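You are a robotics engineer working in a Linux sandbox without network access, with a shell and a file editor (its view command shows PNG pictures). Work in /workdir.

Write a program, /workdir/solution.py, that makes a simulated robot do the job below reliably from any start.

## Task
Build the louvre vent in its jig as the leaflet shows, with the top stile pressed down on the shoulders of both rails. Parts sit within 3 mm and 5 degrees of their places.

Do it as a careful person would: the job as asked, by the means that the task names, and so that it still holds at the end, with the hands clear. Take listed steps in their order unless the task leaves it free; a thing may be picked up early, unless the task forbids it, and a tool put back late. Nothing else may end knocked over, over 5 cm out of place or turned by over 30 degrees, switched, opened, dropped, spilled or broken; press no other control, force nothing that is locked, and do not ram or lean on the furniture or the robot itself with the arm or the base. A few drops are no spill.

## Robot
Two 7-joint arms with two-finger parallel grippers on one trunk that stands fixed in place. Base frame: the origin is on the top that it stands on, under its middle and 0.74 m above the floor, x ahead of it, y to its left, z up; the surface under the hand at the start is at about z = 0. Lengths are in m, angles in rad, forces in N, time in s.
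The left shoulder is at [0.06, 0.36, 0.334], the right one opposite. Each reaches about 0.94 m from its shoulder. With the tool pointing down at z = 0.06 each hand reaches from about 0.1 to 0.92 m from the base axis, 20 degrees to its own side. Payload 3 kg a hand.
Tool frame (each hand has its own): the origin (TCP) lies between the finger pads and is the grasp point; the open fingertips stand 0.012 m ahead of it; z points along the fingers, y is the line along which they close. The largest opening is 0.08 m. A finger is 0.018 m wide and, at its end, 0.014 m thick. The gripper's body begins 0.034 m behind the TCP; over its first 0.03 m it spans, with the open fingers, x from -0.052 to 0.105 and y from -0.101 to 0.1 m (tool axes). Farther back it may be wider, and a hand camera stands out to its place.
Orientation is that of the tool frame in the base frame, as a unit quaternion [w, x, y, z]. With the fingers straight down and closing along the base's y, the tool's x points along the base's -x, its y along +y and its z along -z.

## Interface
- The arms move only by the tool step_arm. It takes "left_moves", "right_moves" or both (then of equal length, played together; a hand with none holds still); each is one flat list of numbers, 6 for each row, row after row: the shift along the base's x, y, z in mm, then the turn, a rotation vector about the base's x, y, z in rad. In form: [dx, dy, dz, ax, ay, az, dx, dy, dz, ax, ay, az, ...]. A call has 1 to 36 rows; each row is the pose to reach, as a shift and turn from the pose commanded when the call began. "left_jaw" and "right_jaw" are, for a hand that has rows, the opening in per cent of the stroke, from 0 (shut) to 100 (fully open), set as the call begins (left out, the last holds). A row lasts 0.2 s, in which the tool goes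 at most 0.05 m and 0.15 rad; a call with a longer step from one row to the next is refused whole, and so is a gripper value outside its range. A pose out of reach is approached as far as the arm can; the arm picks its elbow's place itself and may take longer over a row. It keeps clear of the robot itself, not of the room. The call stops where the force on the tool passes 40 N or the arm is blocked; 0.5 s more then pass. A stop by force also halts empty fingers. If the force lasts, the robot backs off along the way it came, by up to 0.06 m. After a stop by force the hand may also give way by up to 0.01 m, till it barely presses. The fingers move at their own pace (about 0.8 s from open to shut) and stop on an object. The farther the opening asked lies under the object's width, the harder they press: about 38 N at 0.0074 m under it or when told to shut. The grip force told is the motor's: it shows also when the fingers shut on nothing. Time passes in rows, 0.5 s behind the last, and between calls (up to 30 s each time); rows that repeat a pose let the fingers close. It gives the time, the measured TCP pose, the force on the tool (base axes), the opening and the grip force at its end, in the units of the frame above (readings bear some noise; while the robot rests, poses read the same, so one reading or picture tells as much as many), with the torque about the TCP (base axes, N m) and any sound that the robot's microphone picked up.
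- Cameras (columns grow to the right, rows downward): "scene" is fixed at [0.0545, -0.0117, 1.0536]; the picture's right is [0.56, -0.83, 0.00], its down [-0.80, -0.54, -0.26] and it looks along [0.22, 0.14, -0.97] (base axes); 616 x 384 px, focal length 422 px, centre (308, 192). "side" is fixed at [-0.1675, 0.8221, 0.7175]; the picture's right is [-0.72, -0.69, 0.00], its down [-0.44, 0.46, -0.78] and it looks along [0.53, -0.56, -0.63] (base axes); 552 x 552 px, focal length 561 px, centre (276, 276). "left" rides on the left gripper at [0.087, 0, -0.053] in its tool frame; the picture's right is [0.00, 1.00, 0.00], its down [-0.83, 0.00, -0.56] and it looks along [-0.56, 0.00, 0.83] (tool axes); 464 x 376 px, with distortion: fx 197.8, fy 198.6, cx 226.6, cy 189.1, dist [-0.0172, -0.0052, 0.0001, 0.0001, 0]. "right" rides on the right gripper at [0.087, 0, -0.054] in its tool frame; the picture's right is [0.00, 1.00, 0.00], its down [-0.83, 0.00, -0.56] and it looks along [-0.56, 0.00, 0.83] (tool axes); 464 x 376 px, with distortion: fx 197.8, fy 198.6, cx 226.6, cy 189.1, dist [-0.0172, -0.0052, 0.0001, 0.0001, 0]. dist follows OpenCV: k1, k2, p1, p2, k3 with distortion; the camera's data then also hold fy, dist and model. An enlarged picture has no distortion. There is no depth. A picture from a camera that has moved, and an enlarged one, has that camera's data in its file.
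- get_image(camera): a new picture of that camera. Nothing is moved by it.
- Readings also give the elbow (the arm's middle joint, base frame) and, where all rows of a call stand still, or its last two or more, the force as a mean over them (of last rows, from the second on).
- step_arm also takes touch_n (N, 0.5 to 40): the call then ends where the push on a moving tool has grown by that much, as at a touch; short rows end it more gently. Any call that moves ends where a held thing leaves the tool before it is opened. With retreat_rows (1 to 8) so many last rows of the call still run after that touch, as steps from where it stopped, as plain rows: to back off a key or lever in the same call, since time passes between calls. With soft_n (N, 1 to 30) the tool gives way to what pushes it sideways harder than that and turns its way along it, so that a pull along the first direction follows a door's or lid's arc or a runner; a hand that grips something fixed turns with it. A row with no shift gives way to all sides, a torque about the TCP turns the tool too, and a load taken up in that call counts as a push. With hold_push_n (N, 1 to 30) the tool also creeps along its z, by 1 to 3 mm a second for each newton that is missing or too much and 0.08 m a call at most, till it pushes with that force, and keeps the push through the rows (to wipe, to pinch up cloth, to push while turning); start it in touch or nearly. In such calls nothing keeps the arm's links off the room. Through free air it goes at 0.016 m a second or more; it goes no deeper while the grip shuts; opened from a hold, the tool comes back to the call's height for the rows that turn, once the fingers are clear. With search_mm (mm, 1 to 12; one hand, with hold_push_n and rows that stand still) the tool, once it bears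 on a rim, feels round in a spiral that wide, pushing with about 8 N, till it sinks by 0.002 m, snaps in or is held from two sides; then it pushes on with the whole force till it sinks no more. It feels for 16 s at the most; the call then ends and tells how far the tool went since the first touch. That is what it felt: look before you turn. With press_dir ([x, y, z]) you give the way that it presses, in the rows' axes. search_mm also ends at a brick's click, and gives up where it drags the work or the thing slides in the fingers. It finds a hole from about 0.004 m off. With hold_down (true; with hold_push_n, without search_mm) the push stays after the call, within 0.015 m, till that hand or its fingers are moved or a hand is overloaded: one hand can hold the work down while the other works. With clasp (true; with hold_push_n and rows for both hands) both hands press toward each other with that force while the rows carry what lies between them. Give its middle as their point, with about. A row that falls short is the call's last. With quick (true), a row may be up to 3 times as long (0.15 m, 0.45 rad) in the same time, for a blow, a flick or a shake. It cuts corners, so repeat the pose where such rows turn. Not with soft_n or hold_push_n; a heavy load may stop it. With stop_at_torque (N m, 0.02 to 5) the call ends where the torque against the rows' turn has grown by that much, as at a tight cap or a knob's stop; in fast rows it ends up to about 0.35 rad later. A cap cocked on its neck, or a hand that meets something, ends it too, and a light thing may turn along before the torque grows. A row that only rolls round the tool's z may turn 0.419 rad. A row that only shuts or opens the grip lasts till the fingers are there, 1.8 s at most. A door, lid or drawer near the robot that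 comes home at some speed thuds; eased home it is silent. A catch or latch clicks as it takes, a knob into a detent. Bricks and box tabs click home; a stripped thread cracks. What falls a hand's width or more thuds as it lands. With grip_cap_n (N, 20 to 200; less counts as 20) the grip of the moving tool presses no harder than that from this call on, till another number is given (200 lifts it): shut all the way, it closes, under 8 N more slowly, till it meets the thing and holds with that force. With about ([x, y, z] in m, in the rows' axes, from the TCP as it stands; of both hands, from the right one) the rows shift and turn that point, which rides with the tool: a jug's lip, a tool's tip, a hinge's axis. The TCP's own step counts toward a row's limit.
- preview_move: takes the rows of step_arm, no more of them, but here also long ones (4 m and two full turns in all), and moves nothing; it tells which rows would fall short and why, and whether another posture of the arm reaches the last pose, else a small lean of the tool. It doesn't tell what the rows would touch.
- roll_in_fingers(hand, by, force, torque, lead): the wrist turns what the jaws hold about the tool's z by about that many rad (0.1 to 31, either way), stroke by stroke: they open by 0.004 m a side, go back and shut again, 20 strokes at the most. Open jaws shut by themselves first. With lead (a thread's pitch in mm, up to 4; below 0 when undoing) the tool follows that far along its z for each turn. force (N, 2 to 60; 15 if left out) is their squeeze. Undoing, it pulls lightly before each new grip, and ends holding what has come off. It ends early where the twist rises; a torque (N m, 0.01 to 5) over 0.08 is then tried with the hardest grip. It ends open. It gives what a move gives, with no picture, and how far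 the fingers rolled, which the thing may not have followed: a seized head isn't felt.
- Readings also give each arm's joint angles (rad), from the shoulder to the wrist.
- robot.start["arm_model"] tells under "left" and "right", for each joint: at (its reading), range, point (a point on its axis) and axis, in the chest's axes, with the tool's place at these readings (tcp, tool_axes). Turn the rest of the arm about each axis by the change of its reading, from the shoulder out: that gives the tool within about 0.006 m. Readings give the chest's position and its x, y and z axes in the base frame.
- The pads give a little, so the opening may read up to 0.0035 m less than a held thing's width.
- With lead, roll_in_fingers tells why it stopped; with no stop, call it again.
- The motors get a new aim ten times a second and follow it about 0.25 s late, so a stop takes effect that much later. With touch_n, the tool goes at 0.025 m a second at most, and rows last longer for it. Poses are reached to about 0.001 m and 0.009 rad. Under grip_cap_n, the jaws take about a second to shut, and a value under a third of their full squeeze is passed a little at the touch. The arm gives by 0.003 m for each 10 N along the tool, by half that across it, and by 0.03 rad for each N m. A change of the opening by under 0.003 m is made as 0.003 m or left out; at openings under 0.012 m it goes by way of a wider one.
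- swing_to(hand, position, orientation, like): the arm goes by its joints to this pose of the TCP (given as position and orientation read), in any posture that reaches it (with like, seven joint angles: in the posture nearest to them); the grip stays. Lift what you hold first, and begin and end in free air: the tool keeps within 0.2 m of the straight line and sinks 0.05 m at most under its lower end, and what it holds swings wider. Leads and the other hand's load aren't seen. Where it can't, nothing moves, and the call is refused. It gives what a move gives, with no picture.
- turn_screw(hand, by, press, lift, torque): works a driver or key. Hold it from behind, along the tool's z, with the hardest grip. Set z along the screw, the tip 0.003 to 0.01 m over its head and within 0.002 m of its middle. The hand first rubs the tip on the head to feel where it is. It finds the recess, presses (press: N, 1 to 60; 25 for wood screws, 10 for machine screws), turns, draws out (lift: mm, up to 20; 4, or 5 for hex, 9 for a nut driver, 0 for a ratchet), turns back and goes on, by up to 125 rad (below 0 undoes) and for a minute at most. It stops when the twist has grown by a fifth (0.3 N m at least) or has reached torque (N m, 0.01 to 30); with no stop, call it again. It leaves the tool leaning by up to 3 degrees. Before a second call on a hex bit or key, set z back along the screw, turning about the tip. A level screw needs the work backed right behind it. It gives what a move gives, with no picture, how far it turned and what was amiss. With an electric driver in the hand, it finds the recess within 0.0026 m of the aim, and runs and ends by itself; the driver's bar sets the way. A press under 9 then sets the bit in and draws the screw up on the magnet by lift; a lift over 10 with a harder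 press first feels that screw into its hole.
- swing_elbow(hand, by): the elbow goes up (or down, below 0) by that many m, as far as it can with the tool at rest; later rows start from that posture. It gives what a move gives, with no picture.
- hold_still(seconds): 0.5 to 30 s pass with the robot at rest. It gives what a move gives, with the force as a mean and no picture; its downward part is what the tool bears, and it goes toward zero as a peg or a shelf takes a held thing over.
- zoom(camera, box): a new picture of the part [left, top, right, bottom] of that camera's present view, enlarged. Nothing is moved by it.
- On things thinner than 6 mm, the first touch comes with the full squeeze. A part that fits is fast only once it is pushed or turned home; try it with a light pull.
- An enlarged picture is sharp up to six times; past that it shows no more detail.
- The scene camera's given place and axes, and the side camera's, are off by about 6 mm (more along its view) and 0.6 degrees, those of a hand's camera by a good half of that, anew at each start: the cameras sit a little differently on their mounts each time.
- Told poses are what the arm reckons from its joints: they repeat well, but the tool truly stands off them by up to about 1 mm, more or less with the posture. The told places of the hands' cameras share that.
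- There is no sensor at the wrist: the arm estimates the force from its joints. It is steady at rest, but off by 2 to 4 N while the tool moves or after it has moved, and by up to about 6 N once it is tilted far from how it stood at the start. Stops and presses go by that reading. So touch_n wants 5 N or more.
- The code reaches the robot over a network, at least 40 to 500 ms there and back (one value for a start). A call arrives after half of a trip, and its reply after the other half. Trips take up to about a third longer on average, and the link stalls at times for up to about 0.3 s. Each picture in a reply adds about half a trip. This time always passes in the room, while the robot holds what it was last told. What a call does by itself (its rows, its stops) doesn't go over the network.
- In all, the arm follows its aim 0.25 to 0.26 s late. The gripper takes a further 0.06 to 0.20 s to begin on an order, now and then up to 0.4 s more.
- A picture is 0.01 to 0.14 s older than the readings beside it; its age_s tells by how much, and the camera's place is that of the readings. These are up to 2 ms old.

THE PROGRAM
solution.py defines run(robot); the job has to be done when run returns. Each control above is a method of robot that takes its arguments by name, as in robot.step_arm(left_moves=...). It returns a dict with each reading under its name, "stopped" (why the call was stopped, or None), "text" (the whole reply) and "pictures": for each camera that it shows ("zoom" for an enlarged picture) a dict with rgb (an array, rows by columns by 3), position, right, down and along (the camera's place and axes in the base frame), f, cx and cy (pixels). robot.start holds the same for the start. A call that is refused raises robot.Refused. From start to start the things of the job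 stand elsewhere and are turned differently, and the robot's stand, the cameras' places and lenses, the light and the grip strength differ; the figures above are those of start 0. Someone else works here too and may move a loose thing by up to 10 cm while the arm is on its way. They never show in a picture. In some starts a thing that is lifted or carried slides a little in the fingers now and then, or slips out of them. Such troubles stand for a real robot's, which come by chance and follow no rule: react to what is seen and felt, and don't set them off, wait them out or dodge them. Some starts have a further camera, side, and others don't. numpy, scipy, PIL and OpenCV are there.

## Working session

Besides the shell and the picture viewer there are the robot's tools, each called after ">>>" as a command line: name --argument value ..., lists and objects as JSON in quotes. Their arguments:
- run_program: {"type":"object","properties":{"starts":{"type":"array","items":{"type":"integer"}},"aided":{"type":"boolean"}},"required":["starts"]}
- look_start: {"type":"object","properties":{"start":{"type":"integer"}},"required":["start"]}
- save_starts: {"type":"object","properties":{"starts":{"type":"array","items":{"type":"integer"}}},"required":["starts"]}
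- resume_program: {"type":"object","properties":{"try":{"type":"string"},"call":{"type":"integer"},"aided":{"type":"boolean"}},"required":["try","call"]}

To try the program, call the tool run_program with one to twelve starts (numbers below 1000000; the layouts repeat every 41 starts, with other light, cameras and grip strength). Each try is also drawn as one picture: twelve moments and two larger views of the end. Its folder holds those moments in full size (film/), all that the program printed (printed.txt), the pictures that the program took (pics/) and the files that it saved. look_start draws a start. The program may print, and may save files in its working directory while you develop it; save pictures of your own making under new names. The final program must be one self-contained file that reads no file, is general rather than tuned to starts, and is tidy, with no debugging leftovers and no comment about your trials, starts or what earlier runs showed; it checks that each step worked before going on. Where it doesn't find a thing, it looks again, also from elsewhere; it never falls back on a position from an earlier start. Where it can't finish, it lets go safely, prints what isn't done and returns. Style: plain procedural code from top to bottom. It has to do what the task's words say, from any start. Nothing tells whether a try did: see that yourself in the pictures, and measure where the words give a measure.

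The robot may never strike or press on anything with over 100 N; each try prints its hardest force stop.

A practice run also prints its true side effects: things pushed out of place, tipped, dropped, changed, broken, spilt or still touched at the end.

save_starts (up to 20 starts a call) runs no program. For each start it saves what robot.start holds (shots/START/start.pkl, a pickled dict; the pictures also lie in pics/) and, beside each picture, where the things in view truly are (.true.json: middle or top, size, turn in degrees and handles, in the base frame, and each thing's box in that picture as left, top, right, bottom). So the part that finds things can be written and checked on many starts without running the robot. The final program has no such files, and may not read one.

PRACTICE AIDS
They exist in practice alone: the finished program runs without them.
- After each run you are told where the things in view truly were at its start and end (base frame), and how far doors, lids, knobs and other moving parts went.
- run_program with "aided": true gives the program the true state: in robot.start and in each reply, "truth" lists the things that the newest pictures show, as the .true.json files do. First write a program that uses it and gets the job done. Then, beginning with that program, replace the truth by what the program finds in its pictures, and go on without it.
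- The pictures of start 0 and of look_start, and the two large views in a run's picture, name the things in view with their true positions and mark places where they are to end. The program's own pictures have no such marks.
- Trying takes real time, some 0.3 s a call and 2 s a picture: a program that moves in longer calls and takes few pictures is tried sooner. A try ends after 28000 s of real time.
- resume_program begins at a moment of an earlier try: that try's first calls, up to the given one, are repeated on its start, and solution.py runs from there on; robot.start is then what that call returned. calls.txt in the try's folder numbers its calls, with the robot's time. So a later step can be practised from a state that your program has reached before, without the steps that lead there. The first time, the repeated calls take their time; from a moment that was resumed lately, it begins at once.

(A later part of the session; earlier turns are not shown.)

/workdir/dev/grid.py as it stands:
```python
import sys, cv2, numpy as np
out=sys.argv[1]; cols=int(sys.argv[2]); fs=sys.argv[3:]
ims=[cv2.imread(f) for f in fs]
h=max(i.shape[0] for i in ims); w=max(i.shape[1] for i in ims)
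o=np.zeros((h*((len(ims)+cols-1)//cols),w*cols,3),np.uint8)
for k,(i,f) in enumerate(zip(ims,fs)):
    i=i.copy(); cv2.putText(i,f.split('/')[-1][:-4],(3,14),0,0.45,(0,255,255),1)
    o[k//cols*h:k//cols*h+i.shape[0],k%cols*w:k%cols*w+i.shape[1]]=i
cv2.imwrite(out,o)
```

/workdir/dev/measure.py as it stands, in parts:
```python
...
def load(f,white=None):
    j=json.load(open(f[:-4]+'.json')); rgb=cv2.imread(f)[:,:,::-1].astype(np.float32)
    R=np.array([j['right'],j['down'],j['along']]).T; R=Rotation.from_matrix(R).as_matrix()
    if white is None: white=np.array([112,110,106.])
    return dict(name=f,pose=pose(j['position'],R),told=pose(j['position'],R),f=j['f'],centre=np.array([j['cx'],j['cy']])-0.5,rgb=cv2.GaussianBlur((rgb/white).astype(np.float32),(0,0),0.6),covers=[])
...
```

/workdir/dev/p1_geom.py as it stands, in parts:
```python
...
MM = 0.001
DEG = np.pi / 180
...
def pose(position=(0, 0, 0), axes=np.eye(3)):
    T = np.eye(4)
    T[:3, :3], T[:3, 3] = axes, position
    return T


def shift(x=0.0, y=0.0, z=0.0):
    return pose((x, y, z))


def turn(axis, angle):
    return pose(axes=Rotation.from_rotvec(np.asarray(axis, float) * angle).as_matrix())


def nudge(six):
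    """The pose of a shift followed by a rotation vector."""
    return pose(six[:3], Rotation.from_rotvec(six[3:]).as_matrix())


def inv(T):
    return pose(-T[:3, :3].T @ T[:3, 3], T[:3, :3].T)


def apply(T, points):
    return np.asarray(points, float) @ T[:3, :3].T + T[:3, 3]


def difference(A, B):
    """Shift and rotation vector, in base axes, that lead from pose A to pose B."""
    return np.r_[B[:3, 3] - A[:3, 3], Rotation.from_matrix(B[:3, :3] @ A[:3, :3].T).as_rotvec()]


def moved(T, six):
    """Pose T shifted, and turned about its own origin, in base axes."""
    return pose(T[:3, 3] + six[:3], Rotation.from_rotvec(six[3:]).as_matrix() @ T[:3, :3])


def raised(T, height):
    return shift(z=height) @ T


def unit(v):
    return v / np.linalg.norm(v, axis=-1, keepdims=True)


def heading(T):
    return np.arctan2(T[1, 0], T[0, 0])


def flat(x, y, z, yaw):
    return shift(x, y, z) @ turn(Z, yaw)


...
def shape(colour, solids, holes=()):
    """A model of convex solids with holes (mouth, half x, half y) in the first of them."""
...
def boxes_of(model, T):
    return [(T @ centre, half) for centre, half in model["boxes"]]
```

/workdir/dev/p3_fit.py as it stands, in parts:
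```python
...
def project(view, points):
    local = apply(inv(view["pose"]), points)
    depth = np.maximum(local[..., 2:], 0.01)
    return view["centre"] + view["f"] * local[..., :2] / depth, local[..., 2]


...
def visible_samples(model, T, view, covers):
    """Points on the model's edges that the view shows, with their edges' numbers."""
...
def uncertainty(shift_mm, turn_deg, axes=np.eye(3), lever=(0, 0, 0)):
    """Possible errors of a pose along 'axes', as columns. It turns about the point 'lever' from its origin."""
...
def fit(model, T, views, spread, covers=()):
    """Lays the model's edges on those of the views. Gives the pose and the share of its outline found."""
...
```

View /workdir/view/g.png

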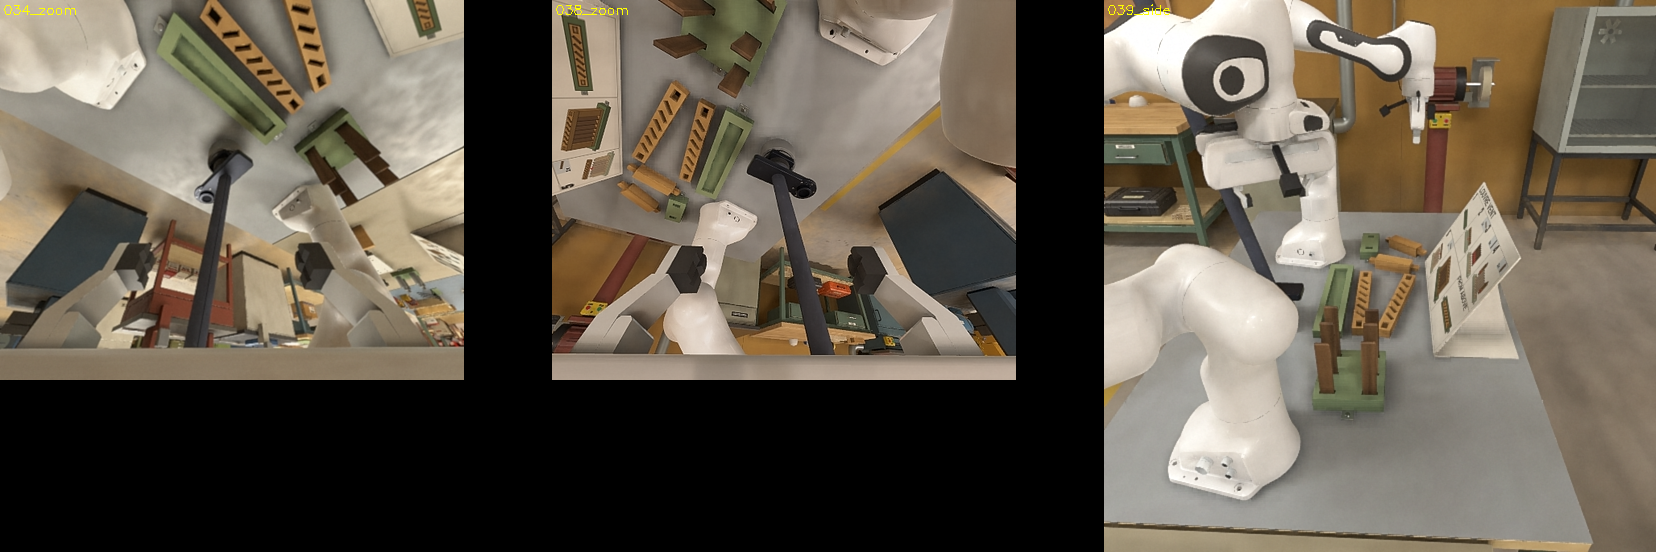

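```bash
cd /workdir; cat > dev/p2_arm.py <<'E'


# ---------------------------------------------------------------- the arms' kinematics

def link_motions(arm, joints):
    """How each link has moved from the model's own posture: an array of (postures, 8, 4, 4)."""
    angle = (np.atleast_2d(joints) - arm["at"])[..., None, None]
    steps = np.eye(4) + np.sin(angle) * arm["twists"] + (1 - np.cos(angle)) * (arm["twists"] @ arm["twists"])
    motions = [np.broadcast_to(np.eye(4), steps[:, 0].shape)]
    for k in range(7):
        motions.append(motions[-1] @ steps[:, k])
    return np.stack(motions, 1)


def tool_at(arm, joints):
    return link_motions(arm, joints)[0, 7] @ arm["tool"]


def solve_joints(arm, goals, seeds, rounds=40, centring=0.15):
    """Inverse kinematics for many goals at once. Gives the joints and which goals they reach."""
    low, high = arm["range"].T
    joints = np.array(seeds, float)
    for k in range(rounds + 1):
        motions = link_motions(arm, joints)
        tool = motions[:, 7] @ arm["tool"]
        error = np.c_[goals[:, :3, 3] - tool[:, :3, 3],
                      0.25 * Rotation.from_matrix(goals[:, :3, :3] @ tool[:, :3, :3].transpose(0, 2, 1)).as_rotvec()]
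        if k == rounds:
            return joints, np.linalg.norm(error, axis=1) < 0.3 * MM
        axes = np.einsum("nkij,kj->nki", motions[:, :7, :3, :3], arm["axes"])
        points = np.einsum("nkij,kj->nki", motions[:, :7, :3, :3], arm["points"]) + motions[:, :7, :3, 3]
        jacobian = np.concatenate([np.cross(axes, tool[:, None, :3, 3] - points), 0.25 * axes], 2).transpose(0, 2, 1)
        outward = (2 * joints - low - high) / (high - low)
        drift = -centring * (0.3 * outward + 2 * outward ** 9) * (k < rounds - 6)
        normal = jacobian @ jacobian.transpose(0, 2, 1) + 1e-4 * np.eye(6)
        lack = np.linalg.solve(normal, error[..., None] - jacobian @ drift[..., None])
        step = drift + (jacobian.transpose(0, 2, 1) @ lack)[..., 0]
        joints = np.clip(joints + step / np.maximum(1, np.abs(step).max(1, keepdims=True) / 0.4), low + 0.02, high - 0.02)


def read_arm(start, hand):
    model, chest = start["arm_model"][hand], np.array(start["chest position"])
    axes, points = unit(np.array(model["axis"])), np.array(model["point"]) + chest
    twists = np.zeros((7, 4, 4))
    twists[:, :3, :3] = np.cross(np.eye(3), axes[:, None])
    twists[:, :3, 3] = np.cross(points, axes)
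    tool = pose(model["tcp"] + chest, Rotation.from_matrix(np.array(model["tool_axes"]).T).as_matrix())
    return dict(at=np.array(model["at"]), range=np.array(model["range"]), axes=axes, points=points, twists=twists, tool=tool)
E
cat > dev/x_common.py <<'E'

import time, pickle
S={}
def told(h):
    r=S['r']; q=r[h+'_orientation']
    return pose(r[h+'_position'], Rotation.from_quat([q[1],q[2],q[3],q[0]]).as_matrix())
def down(x,y,z,yaw=0,tilt=0):
    return flat(x,y,z,yaw*DEG)@turn(Y,tilt*DEG)@pose(axes=np.diag([-1.,1,-1]))
def begin(robot):
    S['r']=robot.start; S['robot']=robot
    for h in ('left','right'): S[h]=told(h)
def move(h,T,step=0.04,tail=0,label='',**kw):
    Ts=T if isinstance(T,list) else [T]; rows=[]; A=S[h]
    for T in Ts:
        d=difference(A,T); n=int(max(1,np.ceil(np.linalg.norm(d[:3])/step),np.ceil(np.linalg.norm(d[3:])/0.13)))
        rows+=[moved(A,d*i/n) for i in range(1,n+1)]; A=T
    rows+=[T]*tail
    flatrows=[float(x) for R in rows for x in difference(S[h],R)*[1000,1000,1000,1,1,1]]
    r=S['robot'].step_arm(**{h+'_moves':flatrows},**kw); S['r']=r
    S[h]=told(h) if (r['stopped'] or 'hold_push_n' in kw) else T
    e=difference(T,told(h))
    if label is not None: print(label,h,'err',np.round(e*1000,1),r['stopped'],r['clock'],r[h+'_force'],r[h+'_finger_gap'],r[h+'_grasp_force'],[l for l in r['text'].split('\n') if not l.startswith(('left_','right_','chest','clock','left joints','right joints'))] or '')
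    return e
MOUNT=pose((0.087,0,-0.0535),Rotation.from_matrix(np.array([[0,1,0],[-0.827,0,-0.562],[-0.562,0,0.827]]).T).as_matrix())
def shot(h,pt,z):
    c=apply(inv(told(h)@MOUNT),pt)
    u=226.6+197.8*c[0]/c[2]; v=189.1+198.6*c[1]/c[2]
    u=float(np.clip(u,232/z,464-232/z)); v=float(np.clip(v,188/z,376-188/z))
    return S['robot'].zoom(camera=h,box=[u-232/z,v-188/z,u+232/z,v+188/z])['pictures']['zoom']
def cshot(cam,pt,z):
    c=S['robot'].start['pictures'][cam]; p=np.array(pt)-c['position']; H,W=c['rgb'].shape[:2]
    u=c['cx']+c['f']*(p@c['right'])/(p@c['along']); v=c['cy']+c['f']*(p@c['down'])/(p@c['along'])
    u=float(np.clip(u,W/2/z,W-W/2/z)); v=float(np.clip(v,H/2/z,H-H/2/z))
    return S['robot'].zoom(camera=cam,box=[u-W/2/z,v-H/2/z,u+W/2/z,v+H/2/z])
def swing(h,T,q=None):
    qq=Rotation.from_matrix(T[:3,:3]).as_quat(); t=S['r']['clock']
    kw={} if q is None else dict(like=[float(x) for x in q])
    try: r=S['robot'].swing_to(hand=h,position=[float(x) for x in T[:3,3]],orientation=[float(qq[i]) for i in (3,0,1,2)],**kw)
    except S['robot'].Refused as e:
        print('refused',e); return
    S['r']=r; S[h]=T
    print('swing',h,np.round(difference(T,told(h))*1000,1),r['stopped'],round(r['clock']-t,1),r[h+'_joint angles'],None if q is None else np.round(r[h+'_joint angles']-q,3),[l for l in r['text'].split('\n') if not l.startswith(('left_','right_','chest','clock','left joints','right joints'))] or '')
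E
cat > dev/x1.py <<'E'
def run(robot):
    begin(robot); rng=np.random.default_rng(0)
    A={h:read_arm(robot.start,h) for h in ('left','right')}
    base=down(0.4,-0.05,0.33,45)
    move('right',base)
    for mode in ('plain','tail','slow','dither'):
        for size in (0.002,0.02):
            E=[]
            for i in range(5):
                T=moved(base,np.r_[rng.normal(size=3)*size,0,0,0])
                if mode=='plain': e=move('right',T,label=None)
                if mode=='tail': e=move('right',T,tail=4,label=None)
                if mode=='slow':
                    d=difference(T,S['right']); e=move('right',[moved(T,d*k) for k in (0.5,0.25,0.1,0.03,0)],label=None)
                if mode=='dither':
                    e=move('right',[moved(T,np.array([1,1,1,4,4,6])*MM*k) for k in (3,-2,1.2,-0.6,0)],label=None)
                E.append(e*1000)
            print(mode,size,'rms',np.round(np.sqrt(np.mean(np.square(E),0)),2),'mean',np.round(np.mean(E,0),2))
    print('fk',np.round(difference(told('right'),tool_at(A['right'],S['r']['right_joint angles']))*1000,1))
    # hand shape
    move('right',down(0.42,-0.05,0.33,0))
    move('left',down(0.42,0.25,0.40,-90,-50))
    shot('left',[0.42,-0.05,0.40],2.5)
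    move('right',down(0.42,-0.05,0.33,90))
    shot('left',[0.42,-0.05,0.40],2)
    shot('left',[0.42,-0.05,0.35],5)
    move('left',down(0.40,0.40,0.40,0))
    # other postures
    G=down(0.22,-0.30,0.35,0); seeds=rng.uniform(*A['right']['range'].T,size=(60,7))
    q,ok=solve_joints(A['right'],np.repeat(down(0.22,-0.30,0.2,0)[None],60,0),seeds,rounds=80)
    print(np.unique(np.round(q[ok],1),axis=0))
    q=q[ok]; q=q[np.argsort(np.abs(q-S['r']['right_joint angles']).sum(1))]
    q,ok=solve_joints(A['right'],G[None],q[:1],centring=0)
    swing('right',G,q[0])
    for z in (0.3,0.25,0.2,0.35):
        T=down(0.22,-0.30,z,0); move('right',T); q,ok=solve_joints(A['right'],T[None],q,centring=0); print(S['r']['right_joint angles'],np.round(q[0],3))
    robot.get_image(camera='scene'); robot.get_image(camera='side')
    pickle.dump({k:v for k,v in S['r'].items() if k!='pictures'},open('last.pkl','wb'))
E
cat dev/p1_geom.py dev/p2_arm.py dev/p3_fit.py dev/x_common.py dev/x1.py > solution.py
```

```text
(no output)
```

>>> run_program --starts '[0]' --aided true

```text
start 0: the program crashed; ended at 78 s after 48 calls; force stops 0; side effects: none; picture: runs/008_start0/film.png
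truly, at the start (base frame, m): slotted stile middle [0.434, 0.126, 0.012], turned -99.0 degrees; slotted stile middle [0.51, 0.138, 0.012], turned -88.0 degrees; vent rail middle [0.287, 0.608, 0.017], turned -73.0 degrees; vent rail middle [0.278, 0.421, 0.017], turned -173.0 degrees; louvre slat middle [0.368, -0.096, 0.085], turned 0.0 degrees; louvre slat middle [0.368, -0.148, 0.085], turned 0.0 degrees; louvre slat middle [0.368, -0.204, 0.085], turned 0.0 degrees; louvre slat middle [0.452, -0.1, 0.085], turned 0.0 degrees; louvre slat middle [0.452, -0.148, 0.085], turned 0.0 degrees; louvre slat middle [0.452, -0.2, 0.085], turned 0.0 degrees; leaflet middle [0.661, 0.119, 0.133], turned -93.0 degrees
truly, at the end (base frame, m): slotted stile middle [0.434, 0.126, 0.012], turned -99.0 degrees; slotted stile middle [0.51, 0.138, 0.012], turned -88.0 degrees; vent rail middle [0.287, 0.608, 0.017], turned -73.0 degrees; vent rail middle [0.278, 0.421, 0.017], turned -173.0 degrees; louvre slat middle [0.368, -0.096, 0.085], turned 0.0 degrees; louvre slat middle [0.368, -0.148, 0.085], turned 0.0 degrees; louvre slat middle [0.368, -0.204, 0.085], turned 0.0 degrees; louvre slat middle [0.452, -0.1, 0.085], turned 0.0 degrees; louvre slat middle [0.452, -0.148, 0.085], turned 0.0 degrees; louvre slat middle [0.452, -0.2, 0.085], turned 0.0 degrees; leaflet middle [0.661, 0.119, 0.133], turned -93.0 degrees
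 right err [-0.1  0.3 -0.1  1.8  0.8  2.3] None 2.2 [0.8, 0.3, 0.0] 0.0799 0.0 
plain 0.002 rms [0.38 0.42 0.38 2.66 3.24 0.49] mean [0.02 0.37 0.18 2.56 3.22 0.49]
plain 0.02 rms [0.21 0.28 0.23 2.09 3.17 0.49] mean [0.15 0.24 0.03 1.82 2.92 0.49]
tail 0.002 rms [0.13 0.33 0.23 2.93 3.38 0.49] mean [0.07 0.2  0.2  2.93 3.38 0.49]
tail 0.02 rms [0.31 0.09 0.42 2.93 3.38 0.49] mean [-0.13  0.    0.39  2.93  3.38  0.49]
slow 0.002 rms [0.43 0.21 0.45 2.93 3.38 0.49] mean [-0.02  0.13  0.29  2.93  3.38  0.49]
slow 0.02 rms [0.27 0.17 0.4  2.66 3.24 0.49] mean [ 0.15 -0.02  0.29  2.56  3.22  0.49]
dither 0.002 rms [0.37 0.21 0.61 2.55 2.66 2.08] mean [-0.23 -0.01  0.53  1.29 -2.06  1.17]
dither 0.02 rms [0.39 0.25 0.58 1.91 1.4  2.88] mean [-0.22  0.23  0.55  0.68 -0.59 -0.77]
fk [ 0.2  0.3 -0.1  0.2  0.   1.6]
 right err [-0.1 -0.1  0.8  0.  -2.  -4. ] None 66.2 [-0.2, -0.5, 0.3] 0.0799 0.1 
 left err [-0.8 -0.2 -0.1 -2.1  1.9  0.7] None 69.8 [0.1, 0.9, -0.3] 0.0799 0.1 
 right err [-0.4  0.1  0.5  0.   2.8  2.8] None 73.4 [-1.4, -0.7, 0.5] 0.0799 0.2 
 left err [-0.4  0.4  0.1 -4.   2.   2. ] None 77.6 [0.8, -0.6, 1.2] 0.0799 0.1 
[]
Traceback (most recent call last):
  File "solution.py", line 391, in run
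    swing('right',G,q[0])
                    ~^^^
IndexError: index 0 is out of bounds for axis 0 with size 0
```

```bash
cd /workdir; d=$(ls -d runs/* | tail -1); ls $d; cut -c1-300 $d/printed.txt; python3 dev/grid.py view/g.png 3 $(ls $d/pics/*.png | grep -v 000_)
```

```text
calls.txt
film
film.png
pics
printed.txt
solution.py
 right err [-0.1  0.3 -0.1  1.8  0.8  2.3] None 2.2 [0.8, 0.3, 0.0] 0.0799 0.0 
plain 0.002 rms [0.38 0.42 0.38 2.66 3.24 0.49] mean [0.02 0.37 0.18 2.56 3.22 0.49]
plain 0.02 rms [0.21 0.28 0.23 2.09 3.17 0.49] mean [0.15 0.24 0.03 1.82 2.92 0.49]
tail 0.002 rms [0.13 0.33 0.23 2.93 3.38 0.49] mean [0.07 0.2  0.2  2.93 3.38 0.49]
tail 0.02 rms [0.31 0.09 0.42 2.93 3.38 0.49] mean [-0.13  0.    0.39  2.93  3.38  0.49]
slow 0.002 rms [0.43 0.21 0.45 2.93 3.38 0.49] mean [-0.02  0.13  0.29  2.93  3.38  0.49]
slow 0.02 rms [0.27 0.17 0.4  2.66 3.24 0.49] mean [ 0.15 -0.02  0.29  2.56  3.22  0.49]
dither 0.002 rms [0.37 0.21 0.61 2.55 2.66 2.08] mean [-0.23 -0.01  0.53  1.29 -2.06  1.17]
dither 0.02 rms [0.39 0.25 0.58 1.91 1.4  2.88] mean [-0.22  0.23  0.55  0.68 -0.59 -0.77]
fk [ 0.2  0.3 -0.1  0.2  0.   1.6]
 right err [-0.1 -0.1  0.8  0.  -2.  -4. ] None 66.2 [-0.2, -0.5, 0.3] 0.0799 0.1 
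 left err [-0.8 -0.2 -0.1 -2.1  1.9  0.7] None 69.8 [0.1, 0.9, -0.3] 0.0799 0.1 
 right err [-0.4  0.1  0.5  0.   2.8  2.8] None 73.4 [-1.4, -0.7, 0.5] 0.0799 0.2 
 left err [-0.4  0.4  0.1 -4.   2.   2. ] None 77.6 [0.8, -0.6, 1.2] 0.0799 0.1 
[]
Traceback (most recent call last):
  File "solution.py", line 391, in run
    swing('right',G,q[0])
                    ~^^^
IndexError: index 0 is out of bounds for axis 0 with size 0
```

View /workdir/view/g.png

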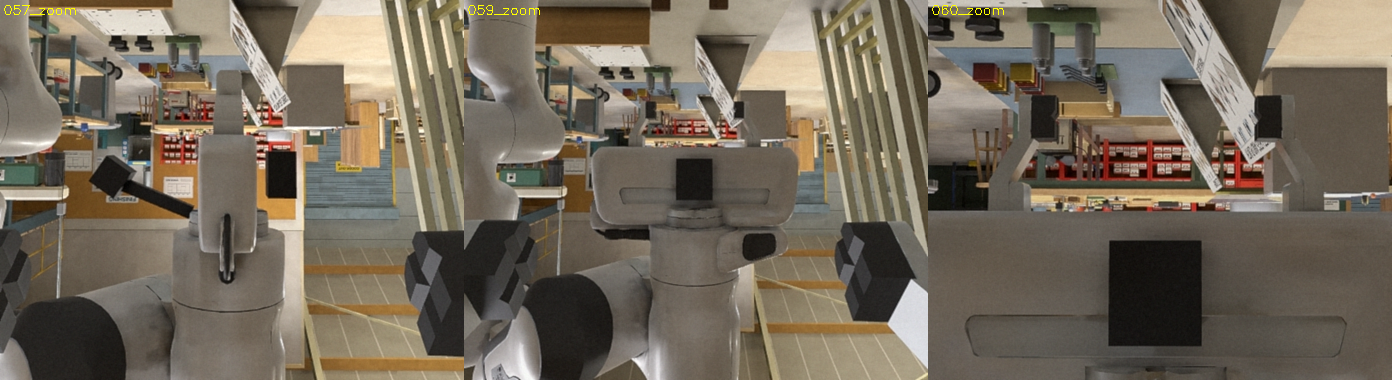

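```bash
cd /workdir; cat > dev/p2_arm.py <<'E'


# ---------------------------------------------------------------- the arms' kinematics

def joint_motion(arm, k, reading):
    """How joint k moves what lies beyond it, from the model's own posture."""
    angle, twist = (reading - arm["at"][k])[..., None, None], arm["twists"][k]
    return np.eye(4) + np.sin(angle) * twist + (1 - np.cos(angle)) * (twist @ twist)


def link_motions(arm, joints):
    """How the base and the seven links have moved: an array of (postures, 8, 4, 4)."""
    motions = [np.broadcast_to(np.eye(4), (len(joints), 4, 4))]
    for k in range(7):
        motions.append(motions[-1] @ joint_motion(arm, k, joints[:, k]))
    return np.stack(motions, 1)


def tool_at(arm, joints):
    return link_motions(arm, np.array([joints]))[0, 7] @ arm["tool"]


def dot(a, b):
    return np.sum(a * b, axis=-1)


def angle_about(axis, a, b):
    """The turn about the axis that brings vector a toward vector b."""
    return np.arctan2(dot(axis, np.cross(a, b)), dot(a, b) - dot(axis, a) * dot(axis, b))


def angle_for_product(axis, a, b, product, sign):
    """The turn of vector a about the axis after which its scalar product with b has this value."""
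    fixed = dot(axis, a) * dot(axis, b)
    cosine = (product - fixed) / np.hypot(dot(a, b) - fixed, dot(axis, np.cross(a, b)))
    return angle_about(axis, a, b) + sign * np.arccos(np.where(np.abs(cosine) <= 1, cosine, np.nan))


def postures(arm, goals, samples=64):
    """All joint solutions (goals, postures, 7) for evenly spread angles of the last joint; NaN where there is none."""
    axes, (low, high) = arm["axes"], arm["range"].T
    shoulder, elbow, wrist = arm["points"][[0, 3, 4]]
    last, wrist_side, shoulder_side = np.array(
        list(itertools.product(np.linspace(low[6] + 0.1, high[6] - 0.1, samples), (1, -1), (1, -1)))).T

    def reading(k, change):
        return (arm["at"][k] + change - low[k]) % (2 * np.pi) + low[k]

    def turned(k, value):
        return joint_motion(arm, k, value)[..., :3, :3]

    def times(matrix, vector):
        return (matrix @ vector[..., None])[..., 0]

    link6 = (np.asarray(goals) @ inv(arm["tool"]))[:, None] @ joint_motion(arm, 6, 2 * arm["at"][6] - last)
    span = link6[..., :3, :3] @ wrist + link6[..., :3, 3] - shoulder
    forearm, upper = wrist - elbow, shoulder - elbow
    q4 = reading(3, angle_for_product(axes[3], forearm, upper, (forearm @ forearm + upper @ upper - dot(span, span)) / 2, -1))
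    span4 = forearm - times(turned(3, q4).swapaxes(-1, -2), upper)
    span6 = times(link6[..., :3, :3].swapaxes(-1, -2), span)
    q6 = reading(5, angle_for_product(axes[5], span6, axes[4], span4 @ axes[4], wrist_side))
    q5 = reading(4, angle_about(axes[4], times(turned(5, q6), span6), span4))
    link3 = link6[..., :3, :3] @ (turned(3, q4) @ turned(4, q5) @ turned(5, q6)).swapaxes(-1, -2)
    q2 = reading(1, angle_for_product(axes[1], axes[2], axes[0], link3 @ axes[2] @ axes[0], shoulder_side))
    q1 = reading(0, angle_about(axes[0], turned(1, q2) @ axes[2], link3 @ axes[2]))
    q3 = reading(2, angle_about(axes[2], axes[1], (turned(0, q1) @ turned(1, q2)).swapaxes(-1, -2) @ link3 @ axes[1]))
    joints = np.stack([q1, q2, q3, q4, q5, q6, np.broadcast_to(last, q1.shape)], -1)
    return np.where(np.all(joints <= high, -1, keepdims=True), joints, np.nan)


def read_arm(start, hand):
    model, chest = start["arm_model"][hand], np.array(start["chest position"])
    axes, points = unit(np.array(model["axis"])), np.array(model["point"]) + chest
    twists = np.zeros((7, 4, 4))
    twists[:, :3, :3] = np.cross(np.eye(3), axes[:, None])
    twists[:, :3, 3] = np.cross(points, axes)
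    tool = pose(model["tcp"] + chest, Rotation.from_matrix(np.array(model["tool_axes"]).T).as_matrix())
    return dict(at=np.array(model["at"]), range=np.array(model["range"]), axes=axes, points=points, twists=twists, tool=tool)
E
cat > dev/t_ik.py <<'E'
for f in ('p1_geom','p2_arm','p3_fit','x_common'): exec(open(f'/workdir/dev/{f}.py').read())
st=pickle.load(open('shots/0/start.pkl','rb'))
for h in ('left','right'):
    A=read_arm(st,h)
    for G in (A['tool'],down(0.22,-0.30,0.2,0),down(0.168,-0.254,0.15,0),down(0.318,-0.354,0.15,0)):
        t=time.time(); q=postures(A,[G])[0]; q=q[~np.isnan(q[:,0])]
        if not len(q): print(h,'none'); continue
        e=np.array([np.abs(difference(G,tool_at(A,x))).max() for x in q]); m=np.minimum(q-A['range'][:,0],A['range'][:,1]-q).min(1)
        print(h,len(q),e.max(),np.round(q[m.argmax()],2),m.max())
t=time.time(); postures(A,[G]*100); print(time.time()-t)
E
python3 dev/t_ik.py
```

```text
left 43 0.00015096350828064375 [ 1.43 -1.15 -1.08  2.46 -0.93  1.53  0.84] 0.5782119778873203
left 26 0.00014854214967102708 [ 1.83  0.62 -0.6   1.65  0.4   1.    1.1 ] 0.9769333333333337
left 28 0.00015356421292195277 [ 1.85  0.51 -0.48  1.93  0.32  0.78  1.19] 0.8892400000000005
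left 18 0.00013536286744922355 [ 1.28  0.88 -0.09  1.21  0.08  1.06  1.19] 0.8491532889764555
right 38 5.272153172974914e-05 [ 1.95  0.82 -1.62  2.19  0.91  1.2  -0.13] 0.8470782305222588
right none
right 15 5.598466568912386e-05 [-1.62  0.37  2.6   2.98  2.75 -0.51 -1.79] 0.057983140359271435
right 12 3.9918966900198694e-05 [ 1.54  0.18 -1.63  2.64 -2.78 -0.54 -3.55] 0.03301014046405748
0.11314082145690918
```

```bash
cd /workdir; cat > dev/x_models.py <<'E'

SLOTS=[flat((k-2.5)*0.03,0,0.012,45*DEG) for k in range(6)]
MORT=[shift(s*0.112,0,0.012) for s in (-1,1)]
STILE=shape('wood',[[(-0.012,0.13,0.017),(0.012,0.13,0.017)]],[(m,0.0141,0.0031) for m in SLOTS]+[(m,0.0101,0.0061) for m in MORT])
JIG=shape('green',[[(0,0.155,0.035),(0.0235,0.155,0.035)]],[(shift(z=0.0235),0.1305,0.0175)])
_t=[(0.055,0.01,0.006),(0.0758,0.01,0.006),(0.079,0.0077,0.0037)]
RAIL=shape('wood',[[(-0.055,0.018,0.017),(0.055,0.018,0.017)],_t,[(-a,b,c) for a,b,c in _t[::-1]]])
_t=[(0.0765,0.014,0.003),(0.079,0.0123,0.00125)]
SLAT=shape('slat',[[(-a,b,c) for a,b,c in _t[::-1]]+_t])
CAL=dict(left=nudge(np.array([3.99,3.63,-0.21,-3.57,-5.45,-3.86])*MM),right=nudge(np.array([1.44,-0.4,-2.99,5.04,-0.26,-7.49])*MM))
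def view(h,pt,z):
    p=shot(h,pt,z); R=Rotation.from_matrix(np.array([p['right'],p['down'],p['along']]).T).as_matrix()
    T=told(h); g=S['r'][h+'_finger_gap']/2
    cov=[(T@shift(0,s*(g+0.0105),-0.013),np.array([0.0105,0.011,0.027])) for s in (-1,1)]+[(T@shift(0,0,-0.067),np.array([0.022,0.105,0.034]))]
    return dict(pose=pose(p['position'],R)@CAL[h],f=p['f'],centre=np.array([p['cx'],p['cy']])-0.5,rgb=cv2.GaussianBlur((p['rgb']/np.array([112,110,106.])).astype(np.float32),(0,0),0.6),covers=cov)
def draw(v,items,name):
    im=np.clip(v['rgb'][:,:,::-1]*125,0,255).astype(np.uint8).copy()
    for m,T in items:
        p,_,_=visible_samples(m,T,v,[])
        for u in project(v,apply(T,p))[0]: cv2.circle(im,tuple(np.round(u*16).astype(int)),10,(255,255,0),-1,cv2.LINE_AA,4)
    cv2.imwrite(name+'.png',im)
def jaw(h,mm,rows=4,**kw): return move(h,S[h],tail=rows,label='jaw',**{h+'_jaw':float(mm/0.8)},**kw)
E
cat > dev/x2.py <<'E'
def run(robot):
    begin(robot); h='right'
    move('left',down(0.35,0.6,0.36,20),label=None)
    move(h,[down(0.45,-0.1,0.3,0),down(0.434,0.1265,0.3,81.44),down(0.434,0.1265,0.08,81.44)],right_jaw=62)
    move(h,down(0.434,0.1265,0.02,81.44),step=0.02)
    jaw(h,0)
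    O=flat(0.4341,0.1265,0.012,81.44*DEG); G=inv(told(h))@O
    J=flat(0.335,0.15,0.018,90*DEG)
    move(h,[raised(S[h],0.06),raised(J,0.035)@inv(G)])
    v=view(h,apply(told(h),[0,0,0.076]),1); O2,q=fit(STILE,told(h)@G,[v],uncertainty([2,2,2],[1,1,1])); print(q,np.round(difference(told(h)@G,O2)*1000,1)); draw(v,[(STILE,O2)],'a_stile')
    G=inv(told(h))@O2
    move(h,raised(J,0.022)@inv(G))
    move(h,raised(J,-0.005)@inv(G),step=0.003,touch_n=10,label='seat')
    print('stile at',(told(h)@G)[:3,3])
    jaw(h,50)
    move(h,raised(S[h],0.12))
    v=view(h,J[:3,3],1.5); B,q=fit(STILE,J,[v],uncertainty([2,2,3],[.2,.2,1]),boxes_of(JIG,flat(0.335,0.15,0,90*DEG))); print(q,B[:3,3],heading(B)/DEG); draw(v,[(STILE,B)],'a_stile2')
    move(h,raised(S[h],0.18))
    cov=boxes_of(JIG,flat(0.335,0.15,0,90*DEG))
    for k,(x,y) in enumerate([(0.368,-0.0945),(0.368,-0.1465),(0.368,-0.206),(0.4525,-0.1012),(0.4523,-0.1465),(0.4522,-0.1992)]):
        move(h,[down(x,y,0.33,0),down(x,y,0.19,0)],right_jaw=25,label=None)
        move(h,down(x,y,0.153,0),step=0.02,label=None)
        jaw(h,0)
        G=shift(0,0,0.068)@turn(Y,np.pi)
        P=B@SLOTS[5-k]@shift(0,0,0.055); P=P@turn(Z,np.pi) if P[0,0]<0 else P
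        move(h,[raised(S[h],0.04)],step=0.01,label='lift')
        move(h,[raised(S[h],0.14),raised(P,0.175)@inv(G),raised(P,0.04)@inv(G)],label=None)
        v=view(h,apply(told(h),[0,0,0.12]),2.5); O2,q=fit(SLAT,told(h)@G,[v],uncertainty([1,1,1],[.5,1.5,.5],told(h)[:3,:3],told(h)[:3,3]-(told(h)@G)[:3,3])); G=inv(told(h))@O2
        B2,q2=fit(STILE,B,[v],uncertainty([1,1,.3],[.1,.1,.3]),cov+boxes_of(SLAT,O2)); print('slat',round(q,2),np.round(apply(G,[0,0,-0.079])*1000,1),np.round(G[:3,2],3),'stile',round(q2,2),np.round(difference(B,B2)*1000,1)); draw(v,[(STILE,B2),(SLAT,O2)],f'b_slat{k}')
        P=moved(P,np.r_[difference(B,B2)[:2],0,0,0,0])
        move(h,raised(P,0.027)@inv(G),label='above')
        move(h,raised(P,-0.004)@inv(G),step=0.003,touch_n=6,label='seat')
        print('slat z',(told(h)@G)[:3,3]-P[:3,3])
        jaw(h,13)
        move(h,raised(S[h],0.04),step=0.02,label=None); move(h,raised(S[h],0.13),label=None)
        cov+=boxes_of(SLAT,P)
    move(h,down(0.40,0.15,0.34,0,25)); v=view(h,[0.335,0.15,0.16],2.2)
    res=[]
    for k in range(6):
        P=B@SLOTS[k]@shift(0,0,0.055); O2,q=fit(SLAT,P,[v],uncertainty([.3,.3,.3],[1.5,1,.5],P[:3,:3],[0,0,-0.067])); res.append((SLAT,O2)); print(k,round(q,2),np.round(apply(inv(P)@O2,[0,0,0.079])*1000,1))
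    draw(v,res,'c_all'); cshot('side',[0.335,0.15,0.1],3)
E
cat dev/p1_geom.py dev/p2_arm.py dev/p3_fit.py dev/x_common.py dev/x_models.py dev/x2.py > solution.py
```

```text
(no output)
```

>>> run_program --starts '[0]' --aided true

```text
start 0: the program ran to its end; ended at 151 s after 81 calls; force stops 0; side effects: none; picture: runs/009_start0/film.png
truly, at the start (base frame, m): slotted stile middle [0.434, 0.126, 0.012], turned -99.0 degrees; slotted stile middle [0.51, 0.138, 0.012], turned -88.0 degrees; vent rail middle [0.287, 0.608, 0.017], turned -73.0 degrees; vent rail middle [0.278, 0.421, 0.017], turned -173.0 degrees; louvre slat middle [0.368, -0.096, 0.085], turned 0.0 degrees; louvre slat middle [0.368, -0.148, 0.085], turned 0.0 degrees; louvre slat middle [0.368, -0.204, 0.085], turned 0.0 degrees; louvre slat middle [0.452, -0.1, 0.085], turned 0.0 degrees; louvre slat middle [0.452, -0.148, 0.085], turned 0.0 degrees; louvre slat middle [0.452, -0.2, 0.085], turned 0.0 degrees; leaflet middle [0.661, 0.119, 0.133], turned -93.0 degrees
truly, at the end (base frame, m): slotted stile middle [0.335, 0.151, 0.024], turned -90.0 degrees; slotted stile middle [0.51, 0.138, 0.012], turned -88.0 degrees; vent rail middle [0.287, 0.608, 0.017], turned -73.0 degrees; vent rail middle [0.278, 0.421, 0.017], turned -173.0 degrees; louvre slat middle [0.335, 0.226, 0.091], turned -45.0 degrees; louvre slat middle [0.334, 0.194, 0.091], turned -45.0 degrees; louvre slat middle [0.335, 0.165, 0.091], turned -45.0 degrees; louvre slat middle [0.498, 0.073, 0.05], turned -95.0 degrees; louvre slat middle [0.452, -0.147, 0.085], turned 0.0 degrees; louvre slat middle [0.334, 0.075, 0.091], turned -45.0 degrees; leaflet middle [0.661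, 0.119, 0.133], turned -93.0 degrees
 
jaw right err [ 0.5 -0.4  0.3  6.   0.   0. ] None 91.8 [-0.8, -0.1, 0.9] 0.0059 38.4 
lift right err [ 0.3 -0.3  0.   0.   0.   0. ] None 93.5 [-0.6, -0.5, -0.4] 0.0059 38.1 
slat 0.0 [ -0.   0. 147.] [ 0.  0. -1.] stile 1.0 [-0.5  1.7 -0.   0.  -0.  -1.8]
above right err [ 0.1  0.3  0.1 -1.4  0.7  0.8] None 98.0 [-0.6, -1.2, 0.4] 0.0 29.5 
seat right err [-0.7 -0.  -0.9  0.4 -0.1  0.8] None 100.9 [-1.0, -0.7, 0.7] 0.0 29.5 
slat z [-6.58746612e-04 -9.79657717e-06 -4.93188505e-03]
jaw right err [-0.6 -0.1 -0.5  0.4 -0.1  0.8] None 102.8 [-1.3, -1.1, 1.3] 0.0129 0.1 
jaw right err [ 0.1 -0.5  0.2 -4.  -2.   2. ] None 111.8 [0.0, -2.2, 1.3] 0.0059 37.6 
lift right err [-0.4  0.2 -0.7  2.  -2.   2. ] stopped in row 5 (right hand): the held thing left the tool; the commanded pose is now the measured one 113.4 [-0.3, -0.4, -0.1] 0.0 29.7 ['stopped in row 5 (right hand): the held thing left the tool; the commanded pose is now the measured one']
slat 0.34 [  0.   -0.5 147. ] [-0.     0.004 -1.   ] stile 1.0 [-0.5  2.  -0.   0.  -0.  -0.9]
above right err [-0.2 -0.  -0.  -3.   1.1  0.7] None 118.6 [-0.8, -1.7, 0.4] 0.0 29.9 
seat right err [-0.4 -0.  -0.5 -3.   1.1  0.7] None 121.5 [-0.1, -0.9, 1.0] 0.0 29.4 
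slat z [-0.00051214 -0.00023261 -0.00451147]
jaw right err [-0.4 -0.1 -0.5 -1.2  0.3  0.8] None 123.4 [-0.1, -0.9, 1.0] 0.0129 0.1 
jaw right err [ 0.  -0.6 -0.1 -6.   0.   0. ] None 132.8 [-0.6, -1.3, 1.1] 0.0059 38.5 
lift right err [-0.3  0.   0.  -2.   0.   0. ] None 134.5 [-0.2, 0.0, -0.1] 0.0059 38.2 
slat 0.95 [ -2.1   0.4 147. ] [ 0.012 -0.003 -1.   ] stile 1.0 [-0.5  2.1  0.  -0.1 -0.  -1.1]
above right err [ 0.4  0.   0.2 -0.7  0.4  1. ] None 139.7 [-0.1, 0.6, 0.8] 0.0059 38.1 
seat right err [-0.1 -0.1  3.2 -3.3 -0.7  2.8] stopped in row 11 (right hand): the force on the tool changed by as much as was asked; the commanded pose now lies on the row's line, as far along as the tool got 142.9 [0.2, 0.0, 0.4] 0.0059 38.1 ["stopped in row 11 (right hand): the force on the tool changed by as much as was asked; the commanded pose now lies on the row's line, as far along as the tool got"]
slat z [-9.77067181e-06 -2.98565629e-04 -7.59508963e-04]
jaw right err [ 0.   0.   0.  -0.  -0.  -1.8] None 144.8 [0.1, 0.4, -0.3] 0.0129 0.1 
 right err [-0.5  0.3  0.6  0.  -0.7  0. ] None 149.9 [-1.5, -3.2, -1.5] 0.0129 0.0 
0 0.95 [ 1.7  2.  79. ]
1 0.71 [ 0.  -1.4 79. ]
2 0.54 [-0.4 -3.8 79. ]
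3 0.79 [ 0.9  1.7 79. ]
4 0.71 [ 0.5 -1.2 79. ]
5 0.98 [ 2.2 -0.5 79. ]
```

```bash
cd /workdir; d=$(ls -d runs/* | tail -1); ls $d . ; head -32 $d/printed.txt | cut -c1-250; tail -1 $d/calls.txt
```

```text
.:
dev
pics
runs
shots
solution.py
start0
view

runs/009_start0:
a_stile.png
a_stile2.png
b_slat0.png
b_slat1.png
b_slat2.png
b_slat3.png
b_slat4.png
b_slat5.png
c_all.png
calls.txt
film
film.png
pics
printed.txt
solution.py
 right err [ 0.1  1.   0.1 -1.7 -4.1 -0.7] None 7.1 [0.0, 0.1, 0.1] 0.05 0.0 
 right err [-0.3  1.1 -0.2 -1.7 -4.1 -0.7] None 8.4 [-0.6, -0.8, 0.3] 0.05 0.0 
jaw right err [ 0.   0.4 -0.2 -0.2 -2.8 -0.7] None 10.6 [-0.4, 0.5, -0.1] 0.034 37.8 
 right err [-0.1  0.   0.5 -1.6 -1.4 -2.2] None 12.3 [0.1, -1.7, 0.4] 0.034 38.2 
0.9861111111111112 [-0.8 -1.1  0.2 -0.7  1.5  0.6]
 right err [-0.2  0.1  1.1 -2.3  2.9 -1.6] None 13.6 [-0.9, 0.4, 1.5] 0.0285 0.0 
seat right err [ 0.3  0.  28.  -2.3  2.9 -1.6] stopped in row 1 (right hand): the held thing left the tool; the commanded pose is now the measured one 14.4 [-1.6, 0.3, 0.8] 0.0 29.0 ['stopped in row 1 (right hand): the held thing left the tool; the c
stile at [0.33525541 0.1500051  0.04101771]
jaw right err [-0.1  0.1  0.   0.   0.   0. ] None 16.5 [-1.7, 0.2, 0.7] 0.0496 0.1 
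 right err [-1.3 -0.3  0.   1.4 -1.4  0. ] None 17.8 [0.4, -0.5, 1.1] 0.0496 0.0 
1.0 [0.33564619 0.14904576 0.02472534] 89.92382206855115
 right err [-1.  -0.2  0.1  1.4 -1.4  0. ] None 19.9 [-0.4, -0.9, -0.2] 0.0496 0.2 
jaw right err [-0.8 -0.3 -0.3 -4.   2.   2. ] None 27.2 [-0.3, -3.2, 0.1] 0.0059 37.9 
lift right err [-0.8  0.1  0.2  4.   0.   2. ] None 28.9 [0.0, 0.0, -0.2] 0.0059 38.4 
slat 1.0 [ -0.4   0.3 147.1] [-0.002 -0.001 -1.   ] stile 1.0 [-0.5  1.7  0.1 -0.1 -0.1 -0.1]
above right err [-0.4  0.4 -0.7 -0.6 -1.9  2.5] None 34.3 [0.1, -1.1, 0.4] 0.0059 38.0 
seat right err [-0.2  0.4  3.  -0.6 -1.9  2.5] stopped in row 11 (right hand): the force on the tool changed by as much as was asked; the commanded pose now lies on the row's line, as far along as the tool got 37.5 [-0.8, -0.7, 1.5] 0.0059 37.9 ["sto
slat z [-2.19470863e-05  3.73441734e-04 -1.00576019e-03]
jaw right err [0. 0. 0. 0. 0. 0.] None 39.4 [-0.9, -0.6, 0.9] 0.0129 0.0 
jaw right err [-0.1 -0.5  0.2 -6.   4.   0. ] None 49.1 [0.0, -2.3, 1.2] 0.0059 38.0 
lift right err [-0.9 -0.2 -0.5 -2.   4.   0. ] None 50.8 [-0.9, -1.5, -1.2] 0.0052 37.9 
slat 0.98 [ -3.   -2.5 147. ] [ 0.016  0.018 -1.   ] stile 1.0 [-0.4  2.2 -0.   0.1 -0.  -0.3]
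above right err [-0.4 -0.6 -0.  -6.7  1.1 -4.2] None 56.4 [0.0, -1.5, 1.2] 0.0052 37.9 
seat right err [-0.3  0.4 17.3  1.1  4.4 -2.3] stopped in row 7 (right hand): the force on the tool changed by as much as was asked; the commanded pose now lies on the row's line, as far along as the tool got 58.6 [-1.8, -0.4, 0.7] 0.0052 38.3 ["stop
slat z [-0.0005719   0.00051762  0.01325444]
jaw right err [ 0.  -0.1 -0.1 -1.8  0.8  0. ] None 60.5 [-1.8, -0.4, 0.0] 0.0129 0.1 
jaw right err [-0.1 -0.5 -0.2  8.  -4.   0. ] None 70.3 [-0.6, 2.4, 1.6] 0.0059 37.9 
lift right err [-0.4 -0.7 -0.3 -2.  -2.   2. ] None 72.0 [0.1, -1.0, -0.9] 0.0059 38.0 
slat 1.0 [1.000e+00 1.000e-01 1.471e+02] [-0.011 -0.001 -1.   ] stile 1.0 [-0.9  2.  -0.  -0.1 -0.  -0.1]
above right err [ 0.  -1.1 -0.6 -0.6 -0.5  0.9] None 77.6 [-1.2, -0.8, 0.4] 0.0059 38.6 
seat right err [-0.4 -0.2  3.1  0.5 -3.1  0.9] stopped in row 11 (right hand): the force on the tool changed by as much as was asked; the commanded pose now lies on the row's line, as far along as the tool got 80.7 [0.6, -0.5, 1.0] 0.0059 37.6 ["stop
slat z [-0.00016748 -0.00018696 -0.00085115]
81 150.5 s zoom
```

```bash
cd /workdir; d=runs/009_start0; sed -n 30,42p $d/printed.txt | cut -c1-260; python3 dev/grid.py view/g.png 4 $d/a_stile.png $d/a_stile2.png $d/b_slat[0135].png $d/c_all.png $(ls $d/pics/*.png | tail -1)
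```

```text
above right err [ 0.  -1.1 -0.6 -0.6 -0.5  0.9] None 77.6 [-1.2, -0.8, 0.4] 0.0059 38.6 
seat right err [-0.4 -0.2  3.1  0.5 -3.1  0.9] stopped in row 11 (right hand): the force on the tool changed by as much as was asked; the commanded pose now lies on the row's line, as far along as the tool got 80.7 [0.6, -0.5, 1.0] 0.0059 37.6 ["stopped in row
slat z [-0.00016748 -0.00018696 -0.00085115]
jaw right err [ 0.5 -0.8  0.1  0.   0.   0. ] None 82.7 [0.5, -0.2, 1.2] 0.0129 0.0 
jaw right err [ 0.5 -0.4  0.3  6.   0.   0. ] None 91.8 [-0.8, -0.1, 0.9] 0.0059 38.4 
lift right err [ 0.3 -0.3  0.   0.   0.   0. ] None 93.5 [-0.6, -0.5, -0.4] 0.0059 38.1 
slat 0.0 [ -0.   0. 147.] [ 0.  0. -1.] stile 1.0 [-0.5  1.7 -0.   0.  -0.  -1.8]
above right err [ 0.1  0.3  0.1 -1.4  0.7  0.8] None 98.0 [-0.6, -1.2, 0.4] 0.0 29.5 
seat right err [-0.7 -0.  -0.9  0.4 -0.1  0.8] None 100.9 [-1.0, -0.7, 0.7] 0.0 29.5 
slat z [-6.58746612e-04 -9.79657717e-06 -4.93188505e-03]
jaw right err [-0.6 -0.1 -0.5  0.4 -0.1  0.8] None 102.8 [-1.3, -1.1, 1.3] 0.0129 0.1 
jaw right err [ 0.1 -0.5  0.2 -4.  -2.   2. ] None 111.8 [0.0, -2.2, 1.3] 0.0059 37.6 
lift right err [-0.4  0.2 -0.7  2.  -2.   2. ] stopped in row 5 (right hand): the held thing left the tool; the commanded pose is now the measured one 113.4 [-0.3, -0.4, -0.1] 0.0 29.7 ['stopped in row 5 (right hand): the held thing left the tool; the commande
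```

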